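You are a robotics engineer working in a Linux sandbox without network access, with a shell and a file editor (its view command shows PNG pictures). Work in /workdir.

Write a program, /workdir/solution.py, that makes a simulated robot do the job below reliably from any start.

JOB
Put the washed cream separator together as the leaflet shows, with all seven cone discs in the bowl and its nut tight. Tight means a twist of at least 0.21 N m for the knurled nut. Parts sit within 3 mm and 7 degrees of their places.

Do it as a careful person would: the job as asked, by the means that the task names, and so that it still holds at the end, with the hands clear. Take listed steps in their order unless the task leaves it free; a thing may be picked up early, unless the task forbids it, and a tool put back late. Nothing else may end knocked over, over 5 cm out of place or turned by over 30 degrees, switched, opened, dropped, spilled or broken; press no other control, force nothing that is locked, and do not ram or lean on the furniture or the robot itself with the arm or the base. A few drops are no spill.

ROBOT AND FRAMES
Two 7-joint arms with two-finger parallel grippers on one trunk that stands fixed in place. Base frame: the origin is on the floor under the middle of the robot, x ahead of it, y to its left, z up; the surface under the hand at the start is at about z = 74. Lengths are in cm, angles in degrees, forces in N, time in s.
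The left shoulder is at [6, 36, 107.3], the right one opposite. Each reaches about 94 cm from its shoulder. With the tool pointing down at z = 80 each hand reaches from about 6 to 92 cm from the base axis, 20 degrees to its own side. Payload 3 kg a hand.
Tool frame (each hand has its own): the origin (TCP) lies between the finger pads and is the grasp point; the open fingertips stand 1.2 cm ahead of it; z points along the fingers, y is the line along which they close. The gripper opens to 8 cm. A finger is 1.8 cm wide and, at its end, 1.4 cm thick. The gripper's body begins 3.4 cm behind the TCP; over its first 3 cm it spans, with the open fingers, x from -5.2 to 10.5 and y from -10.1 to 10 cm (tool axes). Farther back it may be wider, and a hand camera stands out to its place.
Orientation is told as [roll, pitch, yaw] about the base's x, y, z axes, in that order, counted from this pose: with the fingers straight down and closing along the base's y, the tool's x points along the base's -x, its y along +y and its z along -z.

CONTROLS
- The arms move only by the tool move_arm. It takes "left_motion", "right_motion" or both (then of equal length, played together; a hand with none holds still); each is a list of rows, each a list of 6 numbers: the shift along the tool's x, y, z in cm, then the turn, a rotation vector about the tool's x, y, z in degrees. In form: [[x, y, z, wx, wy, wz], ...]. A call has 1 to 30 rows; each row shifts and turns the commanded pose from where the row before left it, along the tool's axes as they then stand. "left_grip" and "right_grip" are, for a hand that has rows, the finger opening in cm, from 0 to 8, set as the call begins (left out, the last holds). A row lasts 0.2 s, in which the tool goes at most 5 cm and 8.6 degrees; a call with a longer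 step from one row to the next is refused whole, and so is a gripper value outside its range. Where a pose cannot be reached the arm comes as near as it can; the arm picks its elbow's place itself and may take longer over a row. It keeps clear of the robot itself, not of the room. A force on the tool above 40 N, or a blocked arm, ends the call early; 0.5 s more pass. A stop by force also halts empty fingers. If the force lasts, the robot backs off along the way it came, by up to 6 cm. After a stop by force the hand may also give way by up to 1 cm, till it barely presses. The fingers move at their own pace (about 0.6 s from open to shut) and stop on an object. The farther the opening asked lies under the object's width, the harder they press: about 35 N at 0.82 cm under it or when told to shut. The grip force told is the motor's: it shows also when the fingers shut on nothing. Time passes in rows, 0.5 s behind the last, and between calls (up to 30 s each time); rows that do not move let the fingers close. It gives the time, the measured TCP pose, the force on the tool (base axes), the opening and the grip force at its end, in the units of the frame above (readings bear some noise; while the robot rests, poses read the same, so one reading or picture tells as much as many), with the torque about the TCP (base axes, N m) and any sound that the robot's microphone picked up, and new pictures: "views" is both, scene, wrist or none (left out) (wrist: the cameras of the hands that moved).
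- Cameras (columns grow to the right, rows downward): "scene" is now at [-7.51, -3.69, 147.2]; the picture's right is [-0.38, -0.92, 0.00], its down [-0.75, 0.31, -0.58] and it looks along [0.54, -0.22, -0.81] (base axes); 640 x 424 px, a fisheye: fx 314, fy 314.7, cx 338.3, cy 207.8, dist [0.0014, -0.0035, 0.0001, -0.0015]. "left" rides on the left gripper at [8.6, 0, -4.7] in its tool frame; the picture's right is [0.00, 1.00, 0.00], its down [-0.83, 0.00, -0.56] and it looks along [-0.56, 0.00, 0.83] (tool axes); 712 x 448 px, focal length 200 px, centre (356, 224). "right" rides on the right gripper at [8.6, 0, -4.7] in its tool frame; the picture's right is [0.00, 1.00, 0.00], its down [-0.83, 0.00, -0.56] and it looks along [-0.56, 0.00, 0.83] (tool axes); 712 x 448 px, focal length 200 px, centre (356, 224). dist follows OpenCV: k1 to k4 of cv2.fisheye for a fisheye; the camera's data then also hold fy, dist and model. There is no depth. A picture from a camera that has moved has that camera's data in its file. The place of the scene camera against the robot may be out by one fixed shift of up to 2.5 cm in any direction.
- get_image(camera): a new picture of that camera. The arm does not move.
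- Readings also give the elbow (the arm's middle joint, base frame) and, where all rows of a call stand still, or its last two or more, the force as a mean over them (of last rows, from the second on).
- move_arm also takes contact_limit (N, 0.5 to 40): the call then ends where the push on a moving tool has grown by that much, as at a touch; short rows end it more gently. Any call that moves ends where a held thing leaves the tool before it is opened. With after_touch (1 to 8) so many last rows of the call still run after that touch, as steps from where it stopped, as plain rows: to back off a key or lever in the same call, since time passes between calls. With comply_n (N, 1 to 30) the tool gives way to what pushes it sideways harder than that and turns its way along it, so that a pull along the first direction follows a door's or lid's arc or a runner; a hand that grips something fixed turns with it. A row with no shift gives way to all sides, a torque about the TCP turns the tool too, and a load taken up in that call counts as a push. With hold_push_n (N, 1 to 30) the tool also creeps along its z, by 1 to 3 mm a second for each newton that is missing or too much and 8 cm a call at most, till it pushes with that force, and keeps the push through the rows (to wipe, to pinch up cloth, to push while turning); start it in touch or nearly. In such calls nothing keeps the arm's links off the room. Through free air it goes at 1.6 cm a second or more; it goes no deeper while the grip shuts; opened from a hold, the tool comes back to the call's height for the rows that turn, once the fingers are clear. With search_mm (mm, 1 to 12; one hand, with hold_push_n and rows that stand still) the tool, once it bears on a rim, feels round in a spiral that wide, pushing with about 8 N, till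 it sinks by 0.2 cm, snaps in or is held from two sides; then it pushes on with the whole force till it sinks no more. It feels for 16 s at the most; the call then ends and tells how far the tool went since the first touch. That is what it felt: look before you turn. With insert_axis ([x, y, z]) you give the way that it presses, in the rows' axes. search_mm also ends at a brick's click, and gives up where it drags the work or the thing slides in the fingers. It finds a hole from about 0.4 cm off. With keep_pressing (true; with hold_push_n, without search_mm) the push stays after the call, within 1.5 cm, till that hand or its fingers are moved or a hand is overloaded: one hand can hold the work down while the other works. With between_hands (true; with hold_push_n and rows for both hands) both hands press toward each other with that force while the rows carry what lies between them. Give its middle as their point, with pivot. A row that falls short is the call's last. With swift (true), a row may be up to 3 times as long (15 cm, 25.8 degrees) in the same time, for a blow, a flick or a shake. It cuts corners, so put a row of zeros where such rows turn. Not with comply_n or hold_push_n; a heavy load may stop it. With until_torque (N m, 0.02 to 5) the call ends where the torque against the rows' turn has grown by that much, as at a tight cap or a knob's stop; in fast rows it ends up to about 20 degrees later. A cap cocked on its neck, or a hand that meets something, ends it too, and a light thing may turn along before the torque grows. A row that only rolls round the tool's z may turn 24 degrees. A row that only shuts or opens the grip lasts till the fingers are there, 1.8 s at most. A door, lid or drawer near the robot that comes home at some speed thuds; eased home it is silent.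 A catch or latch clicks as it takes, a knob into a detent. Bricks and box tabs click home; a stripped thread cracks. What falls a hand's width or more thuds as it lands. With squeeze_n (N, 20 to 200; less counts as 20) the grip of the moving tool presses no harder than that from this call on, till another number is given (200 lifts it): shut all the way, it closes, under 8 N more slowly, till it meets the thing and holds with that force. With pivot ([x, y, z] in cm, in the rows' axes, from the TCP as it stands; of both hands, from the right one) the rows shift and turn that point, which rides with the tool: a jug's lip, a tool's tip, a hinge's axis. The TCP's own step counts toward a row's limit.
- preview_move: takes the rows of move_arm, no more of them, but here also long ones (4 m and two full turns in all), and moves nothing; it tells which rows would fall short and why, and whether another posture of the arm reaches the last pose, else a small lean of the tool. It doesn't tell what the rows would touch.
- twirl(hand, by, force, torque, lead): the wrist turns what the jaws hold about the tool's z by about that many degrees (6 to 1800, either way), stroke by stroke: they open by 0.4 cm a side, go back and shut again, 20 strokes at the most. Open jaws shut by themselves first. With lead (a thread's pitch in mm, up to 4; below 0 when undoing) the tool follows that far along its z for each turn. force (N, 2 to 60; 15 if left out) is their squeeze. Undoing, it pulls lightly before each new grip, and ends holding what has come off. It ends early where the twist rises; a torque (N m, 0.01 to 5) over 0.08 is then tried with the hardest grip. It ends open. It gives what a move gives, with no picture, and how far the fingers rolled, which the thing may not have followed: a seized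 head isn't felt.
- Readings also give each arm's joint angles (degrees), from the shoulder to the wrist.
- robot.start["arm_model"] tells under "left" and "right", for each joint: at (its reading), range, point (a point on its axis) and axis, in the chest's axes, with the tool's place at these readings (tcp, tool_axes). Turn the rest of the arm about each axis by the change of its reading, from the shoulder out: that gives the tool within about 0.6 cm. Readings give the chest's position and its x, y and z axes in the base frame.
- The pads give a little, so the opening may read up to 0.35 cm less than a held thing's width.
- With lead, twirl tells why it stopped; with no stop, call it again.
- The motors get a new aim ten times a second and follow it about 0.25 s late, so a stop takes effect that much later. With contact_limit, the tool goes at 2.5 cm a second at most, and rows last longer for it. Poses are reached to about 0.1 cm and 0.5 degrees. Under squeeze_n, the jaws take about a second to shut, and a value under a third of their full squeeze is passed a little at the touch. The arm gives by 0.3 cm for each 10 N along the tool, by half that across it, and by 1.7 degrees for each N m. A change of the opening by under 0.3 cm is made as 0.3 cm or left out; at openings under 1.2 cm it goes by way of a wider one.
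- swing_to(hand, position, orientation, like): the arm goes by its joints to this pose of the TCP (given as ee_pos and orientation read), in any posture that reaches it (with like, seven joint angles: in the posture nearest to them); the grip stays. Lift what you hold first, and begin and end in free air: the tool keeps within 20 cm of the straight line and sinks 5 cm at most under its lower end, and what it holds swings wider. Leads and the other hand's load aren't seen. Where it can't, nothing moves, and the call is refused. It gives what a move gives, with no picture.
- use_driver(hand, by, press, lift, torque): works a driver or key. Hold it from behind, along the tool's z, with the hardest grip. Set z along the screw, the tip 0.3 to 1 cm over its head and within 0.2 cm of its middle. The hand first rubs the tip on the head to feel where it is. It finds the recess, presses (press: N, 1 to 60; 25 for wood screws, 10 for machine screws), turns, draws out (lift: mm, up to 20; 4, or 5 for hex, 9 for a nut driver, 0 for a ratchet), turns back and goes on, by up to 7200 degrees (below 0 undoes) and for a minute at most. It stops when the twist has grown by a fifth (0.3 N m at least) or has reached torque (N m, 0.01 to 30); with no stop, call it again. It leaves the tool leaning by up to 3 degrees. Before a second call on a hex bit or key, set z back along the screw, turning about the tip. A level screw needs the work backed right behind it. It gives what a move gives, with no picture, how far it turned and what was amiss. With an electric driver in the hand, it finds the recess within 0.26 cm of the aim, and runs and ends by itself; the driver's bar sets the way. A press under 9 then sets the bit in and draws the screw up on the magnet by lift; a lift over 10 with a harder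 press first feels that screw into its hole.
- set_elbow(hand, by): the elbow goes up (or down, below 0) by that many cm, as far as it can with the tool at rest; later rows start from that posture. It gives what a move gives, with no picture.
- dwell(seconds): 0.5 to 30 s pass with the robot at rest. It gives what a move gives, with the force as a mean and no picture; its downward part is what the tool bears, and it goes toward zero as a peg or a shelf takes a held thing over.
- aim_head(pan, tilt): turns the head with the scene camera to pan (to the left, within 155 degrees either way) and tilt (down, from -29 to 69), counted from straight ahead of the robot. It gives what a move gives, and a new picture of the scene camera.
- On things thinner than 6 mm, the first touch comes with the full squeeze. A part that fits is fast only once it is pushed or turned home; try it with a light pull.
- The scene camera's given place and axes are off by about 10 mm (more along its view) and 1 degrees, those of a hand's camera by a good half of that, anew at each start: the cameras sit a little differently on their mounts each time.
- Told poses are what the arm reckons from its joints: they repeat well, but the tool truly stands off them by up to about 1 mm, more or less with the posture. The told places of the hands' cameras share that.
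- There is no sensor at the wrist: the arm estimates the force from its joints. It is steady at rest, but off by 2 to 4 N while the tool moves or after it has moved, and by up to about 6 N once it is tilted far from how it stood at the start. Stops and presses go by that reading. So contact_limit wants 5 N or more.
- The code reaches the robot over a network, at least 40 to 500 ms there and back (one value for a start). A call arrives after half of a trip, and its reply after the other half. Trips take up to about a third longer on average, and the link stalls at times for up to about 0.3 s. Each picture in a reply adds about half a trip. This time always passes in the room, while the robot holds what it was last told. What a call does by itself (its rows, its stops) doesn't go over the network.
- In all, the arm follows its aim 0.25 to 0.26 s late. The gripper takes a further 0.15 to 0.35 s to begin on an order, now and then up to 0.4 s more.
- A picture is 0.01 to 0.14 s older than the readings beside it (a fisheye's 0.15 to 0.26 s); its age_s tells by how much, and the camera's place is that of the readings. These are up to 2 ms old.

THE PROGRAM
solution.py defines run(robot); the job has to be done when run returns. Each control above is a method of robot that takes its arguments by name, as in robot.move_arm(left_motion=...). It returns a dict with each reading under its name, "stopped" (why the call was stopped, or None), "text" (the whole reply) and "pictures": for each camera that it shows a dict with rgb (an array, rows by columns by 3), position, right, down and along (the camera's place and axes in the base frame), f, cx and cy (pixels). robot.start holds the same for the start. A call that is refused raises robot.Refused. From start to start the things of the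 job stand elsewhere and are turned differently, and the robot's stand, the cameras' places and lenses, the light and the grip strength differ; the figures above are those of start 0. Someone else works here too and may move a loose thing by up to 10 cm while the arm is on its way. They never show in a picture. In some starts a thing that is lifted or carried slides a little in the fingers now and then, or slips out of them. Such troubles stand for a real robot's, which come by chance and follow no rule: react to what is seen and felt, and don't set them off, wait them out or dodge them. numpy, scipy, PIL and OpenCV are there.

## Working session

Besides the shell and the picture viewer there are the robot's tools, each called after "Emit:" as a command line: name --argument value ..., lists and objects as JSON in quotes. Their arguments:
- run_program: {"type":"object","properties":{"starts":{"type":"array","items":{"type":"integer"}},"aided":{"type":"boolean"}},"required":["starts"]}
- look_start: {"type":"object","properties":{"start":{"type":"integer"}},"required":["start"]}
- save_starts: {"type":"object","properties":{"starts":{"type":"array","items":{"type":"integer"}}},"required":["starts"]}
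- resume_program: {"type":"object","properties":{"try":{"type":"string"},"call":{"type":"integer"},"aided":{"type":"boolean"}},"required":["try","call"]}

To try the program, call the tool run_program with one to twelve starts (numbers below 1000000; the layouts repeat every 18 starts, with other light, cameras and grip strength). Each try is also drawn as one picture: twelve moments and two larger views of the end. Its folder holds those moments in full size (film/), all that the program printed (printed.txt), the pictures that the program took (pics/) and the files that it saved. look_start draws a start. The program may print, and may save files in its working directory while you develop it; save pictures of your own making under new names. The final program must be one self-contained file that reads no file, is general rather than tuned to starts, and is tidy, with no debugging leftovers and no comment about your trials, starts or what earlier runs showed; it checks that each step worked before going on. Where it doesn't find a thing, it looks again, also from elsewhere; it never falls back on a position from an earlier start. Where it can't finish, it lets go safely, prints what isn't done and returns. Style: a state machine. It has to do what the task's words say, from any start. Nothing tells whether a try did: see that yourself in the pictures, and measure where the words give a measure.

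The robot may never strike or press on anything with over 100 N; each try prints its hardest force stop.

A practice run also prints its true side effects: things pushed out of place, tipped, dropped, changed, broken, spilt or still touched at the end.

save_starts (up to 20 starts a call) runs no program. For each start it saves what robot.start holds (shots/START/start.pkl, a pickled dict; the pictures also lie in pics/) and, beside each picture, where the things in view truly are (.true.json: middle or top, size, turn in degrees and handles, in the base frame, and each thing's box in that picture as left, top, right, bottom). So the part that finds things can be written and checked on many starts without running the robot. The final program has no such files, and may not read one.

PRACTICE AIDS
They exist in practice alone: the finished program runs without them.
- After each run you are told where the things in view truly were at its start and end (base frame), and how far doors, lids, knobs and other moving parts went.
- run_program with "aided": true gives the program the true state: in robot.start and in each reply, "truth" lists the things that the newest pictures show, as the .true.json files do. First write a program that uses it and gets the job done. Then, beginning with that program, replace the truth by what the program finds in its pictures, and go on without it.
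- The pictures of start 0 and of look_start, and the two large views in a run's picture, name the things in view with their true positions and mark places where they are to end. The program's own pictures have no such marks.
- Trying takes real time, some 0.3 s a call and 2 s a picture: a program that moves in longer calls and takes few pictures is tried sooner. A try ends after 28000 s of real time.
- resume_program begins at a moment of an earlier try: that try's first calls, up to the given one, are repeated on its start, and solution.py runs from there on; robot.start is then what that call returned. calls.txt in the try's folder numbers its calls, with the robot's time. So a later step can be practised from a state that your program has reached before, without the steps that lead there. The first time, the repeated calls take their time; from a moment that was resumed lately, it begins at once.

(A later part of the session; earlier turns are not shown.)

```bash
cd /workdir && cat src/c_vision.py
```

```text
# ---------------------------------------------------------------------------- pictures

LENS = Pose([8.57, 0, -4.76], turn([0, -34.2, 0]) @ spin(90))
FINGER_BLOCKS = [
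    np.vstack([lattice([-0.85, 0.85], [0.1, 1.35], [1.15]),
               lattice([-0.85, 0.85], [0.1, 1.75], [-0.7])]),
    np.vstack([lattice([-0.85, 0.85], [0.9, 1.75], [-0.7]),
               lattice([-0.85, 0.85], [1.9, 3.1], [-2.5]), lattice([-1, 1], [1.3, 3], [-4.5])])]
PALM_BLOCK = lattice([-2, 2.4], [-11, 11], [-3.4, -7])
NO_SHIFT = np.zeros((1, 3))
PACKING = 100


def pack(image):
    """An image of small numbers in half the memory."""
    return (image * PACKING).round().astype(np.int16)


def sample(image, pixels):
    """A packed image's values between its pixels; zero outside it."""
    flat = pixels.reshape(-1, 2)
    padded = np.zeros(((len(flat) // 512 + 1) * 512, 2), np.float32)
    padded[:len(flat)] = flat
    values = cv2.remap(image, padded.reshape(-1, 512, 2), None, cv2.INTER_LINEAR)
    values = values.reshape(len(padded), -1)[:len(flat)] / np.float32(PACKING)
    return values.reshape(pixels.shape[:-1] + image.shape[2:])


def ramp(value, zero, one):
    return np.clip((value - zero) / (one - zero), 0, 1)


def tint(rgb, colour):
    """How well each pixel fits a colour, from 0 to 1."""
    red, green, blue = cv2.split(rgb.astype(np.float32))
    warm, gold = np.log((red + 8) / (green + 8)), np.log((green + 8) / (blue + 8))
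    bright = np.maximum(red, np.maximum(green, blue))
    if colour == "yellow":
        return ramp(gold - warm, 0.2, 0.45)
    if colour == "blue":
        return ramp(gold, 0.03, -0.1)
    if colour == "red":
        return ramp(warm - gold, 0.15, 0.35)
    if colour == "orange":
        return (ramp(warm, 0.53, 0.68) * ramp(abs(warm - gold - 0.12), 0.57, 0.42)
                * ramp(bright, 70, 100))
    if colour == "black":
        return ramp(bright, 125, 90) * ramp(warm + gold, 0.9, 0.65) * ramp(gold, -0.1, 0)
    return ramp(warm + gold, 0.8, 0.55) * ramp(warm + gold, -0.3, -0.1) * ramp(bright, 55, 85)


class Offset:
    """A small unknown shift and turn, with the spread expected of each of its six numbers."""

    def __init__(self, spread):
        self.spread = np.array(spread, float)
        self.value = np.zeros(6)

    @property
    def pose(self):
        return Pose(self.value[:3], turn(self.value[3:]))


class Thing:
    """A shape at a guessed pose, which pictures correct by an offset within a frame."""

    def __init__(self, kind, pose, spread=(1, 1, 0.02, 0.1, 0.1, 5), frame=None):
        self.kind, self.shape = kind, SHAPES[kind]
        self.guess, self.frame = pose, frame or Pose(pose.p)
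        self.offset = Offset(spread)
        self.pose = pose
        self.score = 0.0

    def update(self):
        self.pose = self.frame @ self.offset.pose @ self.frame.inverse() @ self.guess

    @property
    def middle(self):
        return self.pose(self.shape.height / 2 * UP)

    def hides(self, points, eye):
        ray, gap = unit(eye - points), self.middle - points
        size = np.hypot(self.shape.radius, self.shape.height / 2)
        hidden = length(np.cross(gap, ray)) < size
        if hidden.any():
            hidden[hidden] = self.shape.hides(self.pose.local(points[hidden]), self.pose.local(eye))
        return hidden


class View:
    """One picture of a hand camera."""

    def __init__(self, picture, mount, opening):
        axes = np.array([picture["right"], picture["down"], picture["along"]], float).T
        left, _, right = np.linalg.svd(axes)
        self.told = Pose(picture["position"], left @ right)
        self.focal = float(picture["f"])
        self.centre = np.array([picture["cx"], picture["cy"]], np.float32) - 0.5
        self.mount, self.opening = mount, opening
        self.drift = Offset([0.03] * 3 + [0.05] * 3)
        rgb = cv2.GaussianBlur(np.asarray(picture["rgb"], np.float32), (0, 0), 0.7)
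        gx, gy = cv2.Scharr(rgb, cv2.CV_32F, 1, 0) / 32, cv2.Scharr(rgb, cv2.CV_32F, 0, 1) / 32
        xx, yy, xy = ((a * b).sum(2) for a, b in ((gx, gx), (gy, gy), (gx, gy)))
        grain = np.dstack([xx - yy, 2 * xy]) / (xx + yy + 7 ** 2)[..., None]
        self.rgb, self.gx, self.gy = rgb.round().astype(np.uint8), pack(gx), pack(gy)
        self.grain = pack(cv2.GaussianBlur(grain, (0, 0), 0.8))
        self.tints = {}
        self.update()
        self.mask_hand()

    def update(self):
        self.pose = self.told @ self.drift.pose @ self.mount.pose

    def pixel(self, local):
        return self.focal * local[..., :2] / np.maximum(local[..., 2:], 0.5) + self.centre

    def project(self, points):
        return self.pixel(self.pose.local(points))

    def mask_hand(self):
        """Mark the pixels: 2 where they are free, 1 where they show the camera's own hand."""
        lens = LENS @ self.mount.pose
        blocks = [(block + [0, self.opening / 2, 0]) * [1, side, 1]
                  for block in FINGER_BLOCKS for side in (-1, 1)] + [PALM_BLOCK]
        free = np.zeros(self.rgb.shape[:2], np.uint8)
        free[2:-2, 2:-2] = 2 * PACKING
        for block in blocks:
            corners = self.pixel(lens.local(block)).round().astype(np.int32)
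            cv2.fillConvexPoly(free, cv2.convexHull(corners), PACKING)
        self.free = cv2.erode(free, np.ones((3, 3), np.uint8))

    def cover(self, things):
        """An image that marks the pixels which the things take up."""
        image = np.zeros(self.free.shape, np.uint8)
        for thing in things:
            shape = thing.shape
            blocks = [np.vstack([shape.circle(r, z, 2) for r, z in side]) for side in shape.sides]
            for block in blocks + [shape.edges[length(shape.edges[:, :2]) > shape.radius + 0.1]]:
                local = self.pose.local(thing.pose(block[:, :3]))
                if len(block) and local[:, 2].min() > 2:
                    corners = self.pixel(local).round().astype(np.int32)
                    cv2.fillConvexPoly(image, cv2.convexHull(corners), PACKING)
        return cv2.dilate(image, np.ones((9, 9), np.uint8))

    def sees(self, points, others=()):
        seen = self.read(self.free, points, NO_SHIFT)[1][0]
        for other in others:
            seen &= ~other.hides(points, self.pose.p)
        return seen

    def edges(self, shape, pose):
        """A shape's visible edge points, with their normals in the picture."""
        points, tangents = shape.visible_edges(pose.local(self.pose.p))
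        along = unit(self.project(pose(points + 0.01 * tangents)) - self.project(pose(points)))
        return pose(points), along[:, ::-1] * [-1, 1]

    def tint(self, colour, widened):
        if colour not in self.tints:
            exact = pack(tint(self.rgb, colour)).astype(np.uint8)
            self.tints = {colour: (exact, cv2.dilate(exact, np.ones((5, 5), np.uint8)))}
        return self.tints[colour][widened]

    def read(self, image, points, shifts):
        """An image's values at the points under each shift, and where they are in view."""
        x, y, depth = (a + b[:, None] for a, b in zip(self.pose.local(points).T.astype(np.float32),
                                                      (shifts @ self.pose.R).T.astype(np.float32)))
        scale = self.focal / np.maximum(depth, 0.5)
        pixels = np.stack([x * scale + self.centre[0], y * scale + self.centre[1]], -1)
        _, by_y, by_depth = LENS.R[0].astype(np.float32)
        before_fingers = by_y * y + by_depth * depth > 0.9 - float(LENS(self.mount.value[:3])[0])
        seen = (sample(self.free, pixels) + before_fingers >= 2) & (depth > 2)
        return sample(image, pixels), seen

    def edge_gaps(self, points, normals, reach):
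        """Distance in pixels from each point to an edge along its normal, and trust in it."""
        steps = span(reach + 0.5, 0.5)
        pixels = self.project(points)[:, None] + steps[:, None] * normals[:, None]
        gx, gy = sample(self.gx, pixels), sample(self.gy, pixels)
        nx, ny = normals[:, 0, None, None], normals[:, 1, None, None]
        across, along = length(gx * nx + gy * ny), length(gx * ny - gy * nx)
        inner = across[:, 1:-1]
        peaks = ((inner >= across[:, :-2]) & (inner > across[:, 2:])
                 & (inner > 2 * along[:, 1:-1]) & (inner > 3))
        best = (peaks * inner / (inner + 25) * np.exp(-0.5 * (steps[1:-1] / reach) ** 2)).argmax(1)
        rows = np.arange(len(best))
        before, peak, after = (across[rows, best + i] for i in range(3))
        gaps = steps[best + 1] + (before - after) / np.minimum(before - 2 * peak + after, -1e-6) / 4
        found = peaks[rows, best]
        return np.where(found, gaps, 0), found * peak / (peak + 12)


def by_camera(views):
    mounts = {id(view.mount): view.mount for view in views}.values()
    return [[view for view in views if view.mount is mount] for mount in mounts]


def motion_rows(frame, points, slopes):
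    """How pixel gaps change with a shift and a turn (in degrees) of points within a frame."""
    slopes = slopes @ frame.R
    return np.hstack([slopes, np.radians(np.cross(frame.local(points), slopes))])


def adjust(views, things, reaches, scenery=(), offsets=None):
    """Fit the offsets (those of the things, unless given) to the edges in the views."""
    offsets = offsets or [thing.offset for thing in things]
    slots = {id(offset): np.arange(6 * i, 6 * i + 6) for i, offset in enumerate(offsets)}
    for reach in reaches:
        normal = np.diag(np.concatenate([offset.spread for offset in offsets]) ** -2)
        pull = -normal @ np.concatenate([offset.value for offset in offsets])
        for view, thing in itertools.product(views, things):
            if length(thing.pose.p - view.pose.p) > 55:
                continue
            points, normals = view.edges(thing.shape, thing.pose)
            others = [other for other in (*things, *scenery)
                      if other is not thing and length(other.pose.p - thing.pose.p) < 25]
            seen = view.sees(points, others)
            points, normals = points[seen], normals[seen]
            gaps, trust = view.edge_gaps(points, normals, reach)
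            trust /= 1 + (gaps / max(0.5, reach / 3)) ** 2
            local = view.pose.local(points)
            depthwise = -(normals * local[:, :2]).sum(1) / local[:, 2]
            slopes = view.focal / local[:, 2:] * np.c_[normals, depthwise] @ view.pose.R.T
            moved = thing.frame.shifted(thing.frame.R @ thing.offset.value[:3])
            camera_rows = -motion_rows(view.pose, points, slopes)
            terms = [(slots[id(offset)], rows) for offset, rows in (
                (thing.offset, motion_rows(moved, points, slopes)),
                (view.mount, camera_rows), (view.drift, camera_rows)) if id(offset) in slots]
            if terms:
                slot, rows = (np.hstack(column) for column in zip(*terms))
                normal[np.ix_(slot, slot)] += rows.T @ (rows * trust[:, None])
                pull[slot] += rows.T @ (trust * gaps)
        for offset, step in zip(offsets, np.linalg.solve(normal, pull).reshape(-1, 6)):
            offset.value += step
        for item in (*views, *things):
            item.update()


def thin_out(points, count):
    return np.linspace(0, len(points) - 1, min(count, len(points))).astype(int)


def mean_over_views(views, pose, shifts, scenery, detail, marks_in):
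    """Weighted mean of the evidence at a shape's marks, for each of the shifts."""
    total, count = np.zeros((2, len(shifts)))
    for view in views:
        points, image, factors = marks_in(view)
        chosen = thin_out(points, detail)
        weight = (20 / max(20, length(pose.p - view.pose.p))) ** 2 / max(1, len(chosen))
        for other in scenery:
            hidden = other.hides(points[chosen], view.pose.p)
            chosen = chosen[~hidden]
            count += 0.3 * weight * hidden.sum()
        values, seen = view.read(image, points[chosen], shifts)
        if factors is not None:
            values = values[..., 0] * factors[0][chosen] + values[..., 1] * factors[1][chosen]
        total += weight * (values * seen).sum(1)
        count += weight * seen.sum(1)
    return total / (count + 0.03)


def colour_match(views, shape, pose, shifts=NO_SHIFT, scenery=(), widened=False):
    def marks_in(view):
        skin = shape.visible_skin(pose.local(view.pose.p))
        return pose(skin), view.tint(shape.colour, widened), None

    return mean_over_views(views, pose, shifts, scenery, 30, marks_in)


def likeness(views, shape, pose, shifts=NO_SHIFT, scenery=(), detail=400):
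    """How well the views show the shape at the pose, from 0 to 1, for each of the shifts."""
    def marks_in(view):
        points, normals = view.edges(shape, pose)
        nx, ny = normals.T.astype(np.float32)
        return points, view.grain, (nx * nx - ny * ny, 2 * nx * ny)

    outline = mean_over_views(views, pose, shifts, scenery, detail, marks_in)
    colour = colour_match(views, shape, pose, shifts, scenery)
    return np.maximum(outline, 0) * ramp(colour, -0.2, 0.6)


def find_mount(views, thing):
    """Correct a camera's shift on its mount by a thing seen from all sides; gives its pose."""
    shifts = lattice(span(3, 0.15), span(3, 0.15), span(1.5, 0.75))
    rows, wanted, trust = [], [], []
    for view in views:
        axes = turn(lean(unit(view.pose.p - thing.middle))).T
        scores = likeness([view], thing.shape, thing.pose, shifts @ axes, detail=120)
        rows.append(np.c_[axes[:2, :2], -axes[:2] @ view.told.R])
        wanted.append(shifts[scores.argmax(), :2])
        trust += [scores.max() ** 2] * 2
    rows, wanted, weights = np.vstack(rows), np.hstack(wanted), np.array(trust)
    for _ in range(10):
        answer = np.linalg.lstsq(rows * weights[:, None], wanted * weights, rcond=None)[0]
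        weights = trust / np.hypot(0.15, rows @ answer - wanted)
    views[0].mount.value[:3] += answer[2:]
    for view in views:
        view.update()
        view.mask_hand()
    return thing.pose.shifted([*answer[:2], 0]).at_height(TABLE)


def search(views, kind, rests, area, count=4):
    """The best matches of a kind of thing within an area, in any of its resting poses."""
    shape, tile = SHAPES[kind], 12.0
    coarse = lattice(span(tile / 2, 1), span(tile / 2, 1), [0])
    fine = lattice(span(1 / 3, 1 / 3), span(1 / 3, 1 / 3), [0])
    hits = []
    for centre in lattice(*(np.arange(a + tile / 2, b + tile / 2, tile) for a, b in area), [0]):
        corners = centre + TABLE * UP + lattice([-5, 0, 5], [-5, 0, 5], [2])
        merit = [view.sees(corners).mean() / length(corners[4] - view.pose.p) for view in views]
        near = [views[i] for i in np.argsort(merit)[-4:] if merit[i] > 0]
        for rest in rests:
            pose = rest.shifted(centre)
            coloured = coarse[colour_match(near, shape, pose, coarse, widened=True) > 0.4]
            shifts = (coloured[:, None] + fine).reshape(-1, 3)
            if len(shifts):
                scores = likeness(near, shape, pose, shifts, detail=90)
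                while scores.max() > 0.1:
                    best = shifts[scores.argmax()]
                    hits.append((scores.max(), pose.shifted(best), near))
                    scores[length(shifts - best) < 3] = 0
    found = []
    for _, pose, near in sorted(hits, key=lambda hit: -hit[0]):
        thing = Thing(kind, pose)
        if len(found) < count and all(length(thing.middle - other.middle) > 2 for other in found):
            adjust(near, [thing], (2.5, 2, 1.5))
            thing.score = likeness(near, shape, thing.pose)[0]
            found.append(thing)
    return sorted(found, key=lambda thing: -thing.score)
```

```bash
cd /workdir && cat src/d_scene.py
```

```text
# ---------------------------------------------------------------------------- the scene

SEEN = 0.3


def column(pose, half, radius, top, bore=-np.inf):
    """An obstacle that stands on the table: a rounded box or a tube, as one row of numbers."""
    return [*pose.p[:2], *pose.R[:2, 0], *half, radius, bore, top]


def columns_of(thing):
    """A few columns that cover a thing in its present pose; a casing's wall is a tube."""
    pose, shape = thing.pose, thing.shape
    radii, heights = np.vstack([shape.outline, np.mean(shape.sides, 1)]).T
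    centres = pose(np.outer(heights, UP))
    tops = centres[:, 2] + radii * np.sin(np.radians(pose.tilt))
    wall = (thing.kind in CASINGS and pose.tilt < 3) & (radii > 4.5) & (heights > 1.5)
    bores = np.where(wall, radii - 0.32, -np.inf)
    kept = []
    for i in np.argsort(-tops - radii):
        if not any(tops[j] > tops[i] - 0.2 and bores[j] <= bores[i] + 0.4
                   and radii[j] + 0.2 > radii[i] + length(centres[i, :2] - centres[j, :2])
                   for j in kept):
            kept.append(i)
    columns = [column(Pose(centres[i]), (0, 0), radii[i], tops[i], bores[i]) for i in kept]
    if thing.kind in SPOUT_YAW:
        for point in pose(lattice([5.9, 7.1, 8.3, 9.5], [0], [3.5])):
            columns.append(column(Pose(point), (0, 0), 1.1, point[2]))
    if thing.kind == "drive":
        columns += [column(pose, (6.2, 6.6), 0, TABLE + 0.8),
                    column(pose @ Pose([-5.2, 0, 0]), (0.8, 3.2), 0, TABLE + 3.4)]
    return columns


def clearance(balls, columns):
    """Distance from each ball (x, y, z, radius) to the nearest of the columns."""
    nearest = np.full(balls.shape[:-1], 50.0, np.float32)
    px, py, pz, size = np.moveaxis(balls.astype(np.float32), -1, 0)
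    for x, y, cos, sin, half_x, half_y, radius, bore, top in np.array(columns, np.float32):
        a = abs((px - x) * cos + (py - y) * sin) - half_x
        b = abs((py - y) * cos - (px - x) * sin) - half_y
        aside = outside(a, b)
        nearest = np.minimum(nearest, outside(np.maximum(aside - radius, bore - aside), pz - top))
    return nearest - size


def outside(a, b):
    """Signed distance to a corner, given the signed distances to its two faces."""
    return np.where((a > 0) & (b > 0), np.sqrt(a * a + b * b), np.maximum(a, b))


def best_pose(views, kind, poses, shifts=NO_SHIFT, scenery=()):
    """The pose and shift under which the views show the kind best."""
    scores = np.array([likeness(views, SHAPES[kind], pose, shifts, scenery, 150) for pose in poses])
    i, j = np.unravel_index(scores.argmax(), scores.shape)
    return poses[i].shifted(shifts[j])


def nearest_views(views, point, count=5):
    seeing = [view for view in views if view.sees(point + lattice([-2, 2], [-2, 2], [2])).any()]
    return sorted(seeing, key=lambda view: length(view.pose.p - point))[:count]


def fitted(views, thing, reaches, scenery):
    """The thing, fitted to the edges in the views and scored."""
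    adjust(views, [thing], reaches, scenery)
    thing.score = likeness(views, thing.shape, thing.pose, scenery=scenery)[0]
    return thing


def refit(views, thing, reach, scenery):
    """The thing as the views show it, within a reach of where it was believed to be."""
    pose = thing.pose
    for half, step in ((reach, 0.15), (0.15, 0.05)):
        shifts = lattice(span(half, step), span(half, step), [0])
        pose = best_pose(views, thing.kind, [pose], shifts, scenery)
    if thing.kind == "base" or pose.tilt > 3:
        return fitted(views, Thing(thing.kind, pose, (1, 1, 0.3, 4, 4, 5)), (3, 2, 2, 1.5), scenery)
    return fitted(views, Thing(thing.kind, pose), (2, 1.5, 1.5), scenery)


def refit_held(views, thing, tool, scenery):
    """A thing in the fingers, where it may have slid or swung between the pads."""
    swung = [tool @ Pose(R=turn([0, pitch, 0])) @ tool.inverse() @ thing.pose
             for pitch in span(24, 3)]
    down = lattice([0], [0], np.arange(-1.6, -0.2, 0.08))
    anywhere = lattice(span(1.2, 0.12), span(0.1, 0.1), span(1.2, 0.12)) @ tool.R.T
    best = None
    for poses, shifts, margin in (([thing.pose], NO_SHIFT, 0), ([thing.pose], down, 0.05),
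                                  (swung, NO_SHIFT, 0.05), (swung, anywhere, 0.12)):
        pose = best_pose(views, thing.kind, poses, shifts, scenery)
        found = fitted(views, Thing(thing.kind, pose, (0.1, 0.1, 0.04, 1, 2, 1), tool),
                       (4, 3, 2, 1.5), scenery)
        if not best or found.score > max(SEEN, best.score + margin):
            best = found
    return best


def refit_seated(views, thing, scenery):
    """A thing on the stack, where it may have stuck above its seat."""
    play = 0.3 if thing.kind == "float" else 0.03
    shifts = lattice(span(3 * play, 0.2), span(3 * play, 0.2), np.arange(-0.6, 4, 0.08))
    pose = best_pose(views, thing.kind, [thing.pose], shifts, scenery)
    if thing.kind in SPOUT_YAW:
        pose = best_yaw(views, Thing(thing.kind, pose), span(15, 1.5)).pose
    return fitted(views, Thing(thing.kind, pose, (play, play, 0.3, 3, 3, 3)), (3, 2, 1.5, 1.5),
                  scenery)


def fit_anyhow(views, kind, middle, scenery):
    """A thing of a kind that lies near a point in any attitude."""
    shape = SHAPES[kind]
    tilts = range(0, 91 if kind in REVERSIBLE else 181, 15)
    axes = [turn(tilt * heading(yaw)) for tilt in tilts
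            for yaw in np.linspace(0, 360, 1 + int(22 * np.sin(np.radians(tilt))), endpoint=False)]
    half = 0.9 + 0.15 * max(2 * shape.radius, shape.height)
    coarse, fine = (lattice(*[span(reach, reach / count)] * 3)
                    for reach, count in ((half, 5), (half / 5, 2)))
    hits = []
    for R in axes:
        pose = Pose(middle - R[:, 2] * shape.height / 2, R)
        pose = pose.shifted(max(0, TABLE - shape.lowest(pose)) * UP)
        shifts = coarse[shape.lowest(pose) + coarse[:, 2] > TABLE - 0.5]
        scores = likeness(views, shape, pose, shifts, scenery, 70)
        hits.append((scores.max(), pose.shifted(shifts[scores.argmax()])))
    found = []
    for _, pose in sorted(hits, key=lambda hit: -hit[0])[:8] + hits[:1]:
        for reaches in ((6, 4, 4, 3, 2), (3, 2, 1.5)):
            pose = best_pose(views, kind, [pose], fine, scenery)
            frame = Pose(pose(shape.height / 2 * UP))
            thing = fitted(views, Thing(kind, pose, (1, 1, 1, 9, 9, 9), frame), reaches, scenery)
            if kind in SPOUT_YAW:
                thing = best_yaw(views, thing, span(180, 4))
            pose = thing.pose
        found.append(thing)
    return max(found, key=lambda thing: thing.score)


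def best_yaw(views, thing, yaws):
    """The thing, turned about its axis so that its straight edges match the views."""
    shape, near = thing.shape, nearest_views(views, thing.pose.p)
    poses = [thing.pose @ Pose(R=spin(yaw)) for yaw in yaws]
    pose = max(poses, key=lambda pose: likeness(near, shape, pose, detail=2000)[0])
    return fitted(near, Thing(thing.kind, pose), (3, 2, 1.5), ())


class Scene:
    """Where everything stands: the drive, the loose parts, the stack and the furniture."""

    def __init__(self):
        self.drive = self.holder = None
        self.loose, self.stack = [], []
        self.boards, self.pegs, self.furniture = [], [], []

    @property
    def things(self):
        return [self.drive] + self.stack + self.loose

    def others(self, thing):
        return [other for other in self.things if other is not thing]

    def columns(self, things):
        fixed = self.boards + self.pegs + self.furniture
        return fixed + [row for thing in things for row in columns_of(thing)]

    def seat(self, step):
        """Where the part of a step belongs."""
        kind, height = STEPS[step]
        drive = self.drive.pose
        carriers = [drive] + [thing.pose for thing in self.stack if thing.kind in CASINGS]
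        return Pose(carriers[-1].at_height(drive.p[2] + height).p,
                    spin(drive.yaw + SPOUT_YAW.get(kind, 0)))

    def at_step(self, step, without):
        """The scene as it will be when a later step begins."""
        future = copy.copy(self)
        future.stack = [Thing(STEPS[i][0], self.seat(i)) for i in range(step)]
        left = [kind for kind, _ in STEPS[step:]]
        future.loose = [t for t in self.loose if t.kind in left and t is not without]
        return future

    def on_stack(self, pose):
        return length((pose.p - self.drive.pose.p)[:2]) < 5 and pose.p[2] > TABLE + 4

    def on_table(self, points, margin):
        local = self.drive.pose.local(points)
        return (abs(local[..., :2] - [11.7, 0]) < np.array([35.5, 66.3]) - margin).all(-1)

    def table_area(self):
        corners = self.drive.pose(lattice([-24, 40], [-66, 66], [0]))
        return list(zip(corners.min(0), corners.max(0) - 1))[:2]

    def missing(self):
        """The kinds of the parts that have not been found."""
        wanted = [kind for kind, _ in STEPS]
        for thing in self.loose + self.stack:
            wanted.remove(thing.kind)
        return wanted

    def find_drive(self, views):
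        """Find the drive in either camera's views; tells whether it is there."""
        for own in by_camera(views):
            for found in search(own, "drive", [Pose(TABLE * UP)], ((30, 90), (-54, 42)))[:1]:
                if found.score > (self.drive.score if self.drive else 0.35):
                    self.drive = best_yaw(own, found, span(42, 3))
                    self.find_furniture(own)
        return bool(self.drive)

    def find_parts(self, views):
        """Find the parts on the draining boards, and from them the boards; then the rest."""
        self.loose = []
        self.take_matches(views, RACK_HEIGHT.items())
        if not set(self.missing()) & set(RACK_HEIGHT):
            self.place_boards()
            kinds = self.missing()
            self.take_matches(views, [(kind, 0) for kind in kinds]
                              + [(kind, BOARD) for kind in kinds if SHAPES[kind].radius < 4])
        return not self.missing()

    def take_matches(self, views, rests):
        """Search for kinds at their heights; where two claim one place, the better match wins."""
        matches = [thing for kind, height in rests
                   for thing in search(views, kind, [Pose((TABLE + height) * UP)],
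                                       self.table_area(), 10 if kind == "disc" else 4)
                   if height != BOARD or self.over_board(thing.pose.p)]
        for thing in sorted(matches, key=lambda thing: -thing.score):
            if thing.score > 0.2 and thing.kind in self.missing() and self.has_room_for(thing):
                spout = thing.kind in SPOUT_YAW
                self.loose.append(best_yaw(views, thing, span(180, 3)) if spout else thing)

    def over_board(self, point):
        return clearance(np.array([[*point[:2], TABLE, 0]]), self.boards)[0] < 0.5

    def has_room_for(self, thing):
        return all(length((thing.middle - other.middle)[:2])
                   > 0.7 * (thing.shape.radius + other.shape.radius) for other in self.things)

    def knows(self, thing):
        """Whether a match is only a second sight of a known thing."""
        reach = 0.22 if self.on_stack(thing.pose) else 1.0
        return any(length(thing.middle - other.middle) < reach for other in self.things
                   if other.shape.colour == thing.shape.colour)

    def vanished(self, view, things):
        """Those of the things that the view ought to show clearly, and doesn't."""
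        shifts = lattice(span(0.45, 0.15), span(0.45, 0.15), [0])
        return [thing for thing in things if length(thing.pose.p - view.pose.p) < 35
                and view.sees(view.edges(thing.shape, thing.pose)[0], self.others(thing)).mean() > 0.7
                and likeness([view], thing.shape, thing.pose, shifts, self.others(thing)).max() < 0.2]

    def strays(self, views, kind):
        """Middles of the patches of a kind's colour that no known thing accounts for."""
        shape, drive = SHAPES[kind], self.drive.pose
        points = drive(np.vstack([
            lattice(np.arange(-24, 40, 0.6), span(66, 0.6), np.arange(0.4, 6.5, 0.7)),
            lattice(span(7, 0.6), span(7, 0.6), np.arange(6.7, 26, 0.7))]))
        votes, vetoes = np.zeros((2, len(points)))
        for view in views:
            colour, seen = view.read(view.tint(shape.colour, True), points, NO_SHIFT)
            votes += seen[0] & (colour[0] > 0.6)
        points = points[votes > 1]
        points = points[clearance(np.insert(points, 3, 0, axis=1), self.furniture) > 0.5]
        votes, vetoes = np.zeros((2, len(points)))
        for view in views:
            colour, seen = view.read(view.tint(shape.colour, True), points, NO_SHIFT)
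            seen = seen[0] & (length(points - view.pose.p) < 55)
            known = view.read(view.cover(self.things), points, NO_SHIFT)[0][0] > 0
            votes += (seen & ~known) * ramp(colour[0], 0.4, 1)
            vetoes += seen & ~known & (colour[0] < 0.3)
        points = points[(votes > 1.5) & (votes > 5 * vetoes)]
        size, middles = np.hypot(shape.radius, shape.height / 2), []
        points = points[thin_out(points, 4000)]
        while len(points) > 5 and len(middles) < 4:
            middle = points[cKDTree(points).query_ball_point(points, size, return_length=True).argmax()]
            for _ in range(3):
                middle = points[length(points - middle) < 1.6 * size].mean(0)
            middles.append(middle)
            points = points[length(points - middle) > 1.6 * size]
        return middles

    def calibrate(self, views):
        """Fit the cameras' mounts and the places of all things to one another."""
        mounts = [own[0].mount for own in by_camera(views)]
        for drifts in ([], [view.drift for view in views]):
            offsets = mounts + drifts + [thing.offset for thing in self.things]
            adjust(views, self.things, (3, 2, 1.5, 1.5), offsets=offsets)
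            self.loose = [refit(nearest_views(views, thing.pose.p), thing, 0.5, self.others(thing))
                          for thing in self.loose]

    def register(self, view):
        """Correct a view for the arm's small errors, by the drive and what stands on it."""
        marks = [self.drive] + [t for t in self.stack if t.kind not in ("ring", "disc", "float")]
        view.drift = Offset([0.05, 0.05, 0.015, 0.03, 0.03, 0.03])
        scenery = [thing for thing in self.things if thing not in marks]
        adjust([view], marks, (2.5, 2, 1.5), scenery, [view.drift])

    def place_boards(self):
        pegs = np.array([thing.pose.p for thing in self.loose if thing.kind in ("disc", "neck")])
        centre, size, yaw = cv2.minAreaRect(pegs[:, :2].astype(np.float32))
        ring, stopper = (next(thing.pose.p for thing in self.loose if thing.kind == kind)
                         for kind in ("ring", "stopper"))
        self.holder = Pose(stopper)
        large = Pose([*centre, 0], spin(yaw))
        small = Pose(ring + 1.2 * unit(ring - stopper), spin(bearing(ring - stopper) + 90))
        self.boards = [column(large, np.array(size) / 2 + 3.7, 0, TABLE + BOARD),
                       column(small, (3.8, 10.6), 0, TABLE + BOARD)]
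        self.pegs = [column(Pose(peg), (0, 0), 0.8, TABLE + 4.5) for peg in pegs]
        self.pegs += [column(Pose(stopper), (0, 0), 1.4, TABLE + 2.7),
                      column(small @ Pose([0, -6.4, 0]), (0, 0), 0.7, TABLE + 2.3)]

    def find_furniture(self, views):
        """Place the leaflet and the two walls beside the table."""
        poses = [self.drive.pose @ Pose([26, 0, 0], spin(yaw)) for yaw in span(24, 1.5)]
        pose = best_pose(views, "leaflet", poses, lattice(span(14, 0.35), span(24, 8), [0]))
        pose = best_pose(views, "leaflet", [pose], lattice([0], span(20, 0.3), [0]) @ pose.R.T)
        self.furniture = [column(pose @ Pose([(x + 17) / 2, 0, 0]), ((17 - x) / 2, 21.1), 0,
                                 TABLE + 3.1 + x * 1.73) for x in np.arange(0, 15, 1.5)]
        self.furniture += [column(self.drive.pose @ Pose([0, 77, 0]), (80, 10), 0, WALL_TOP),
                           column(self.drive.pose @ Pose([58, 0, 0]), (10, 80), 0, WALL_TOP)]
```

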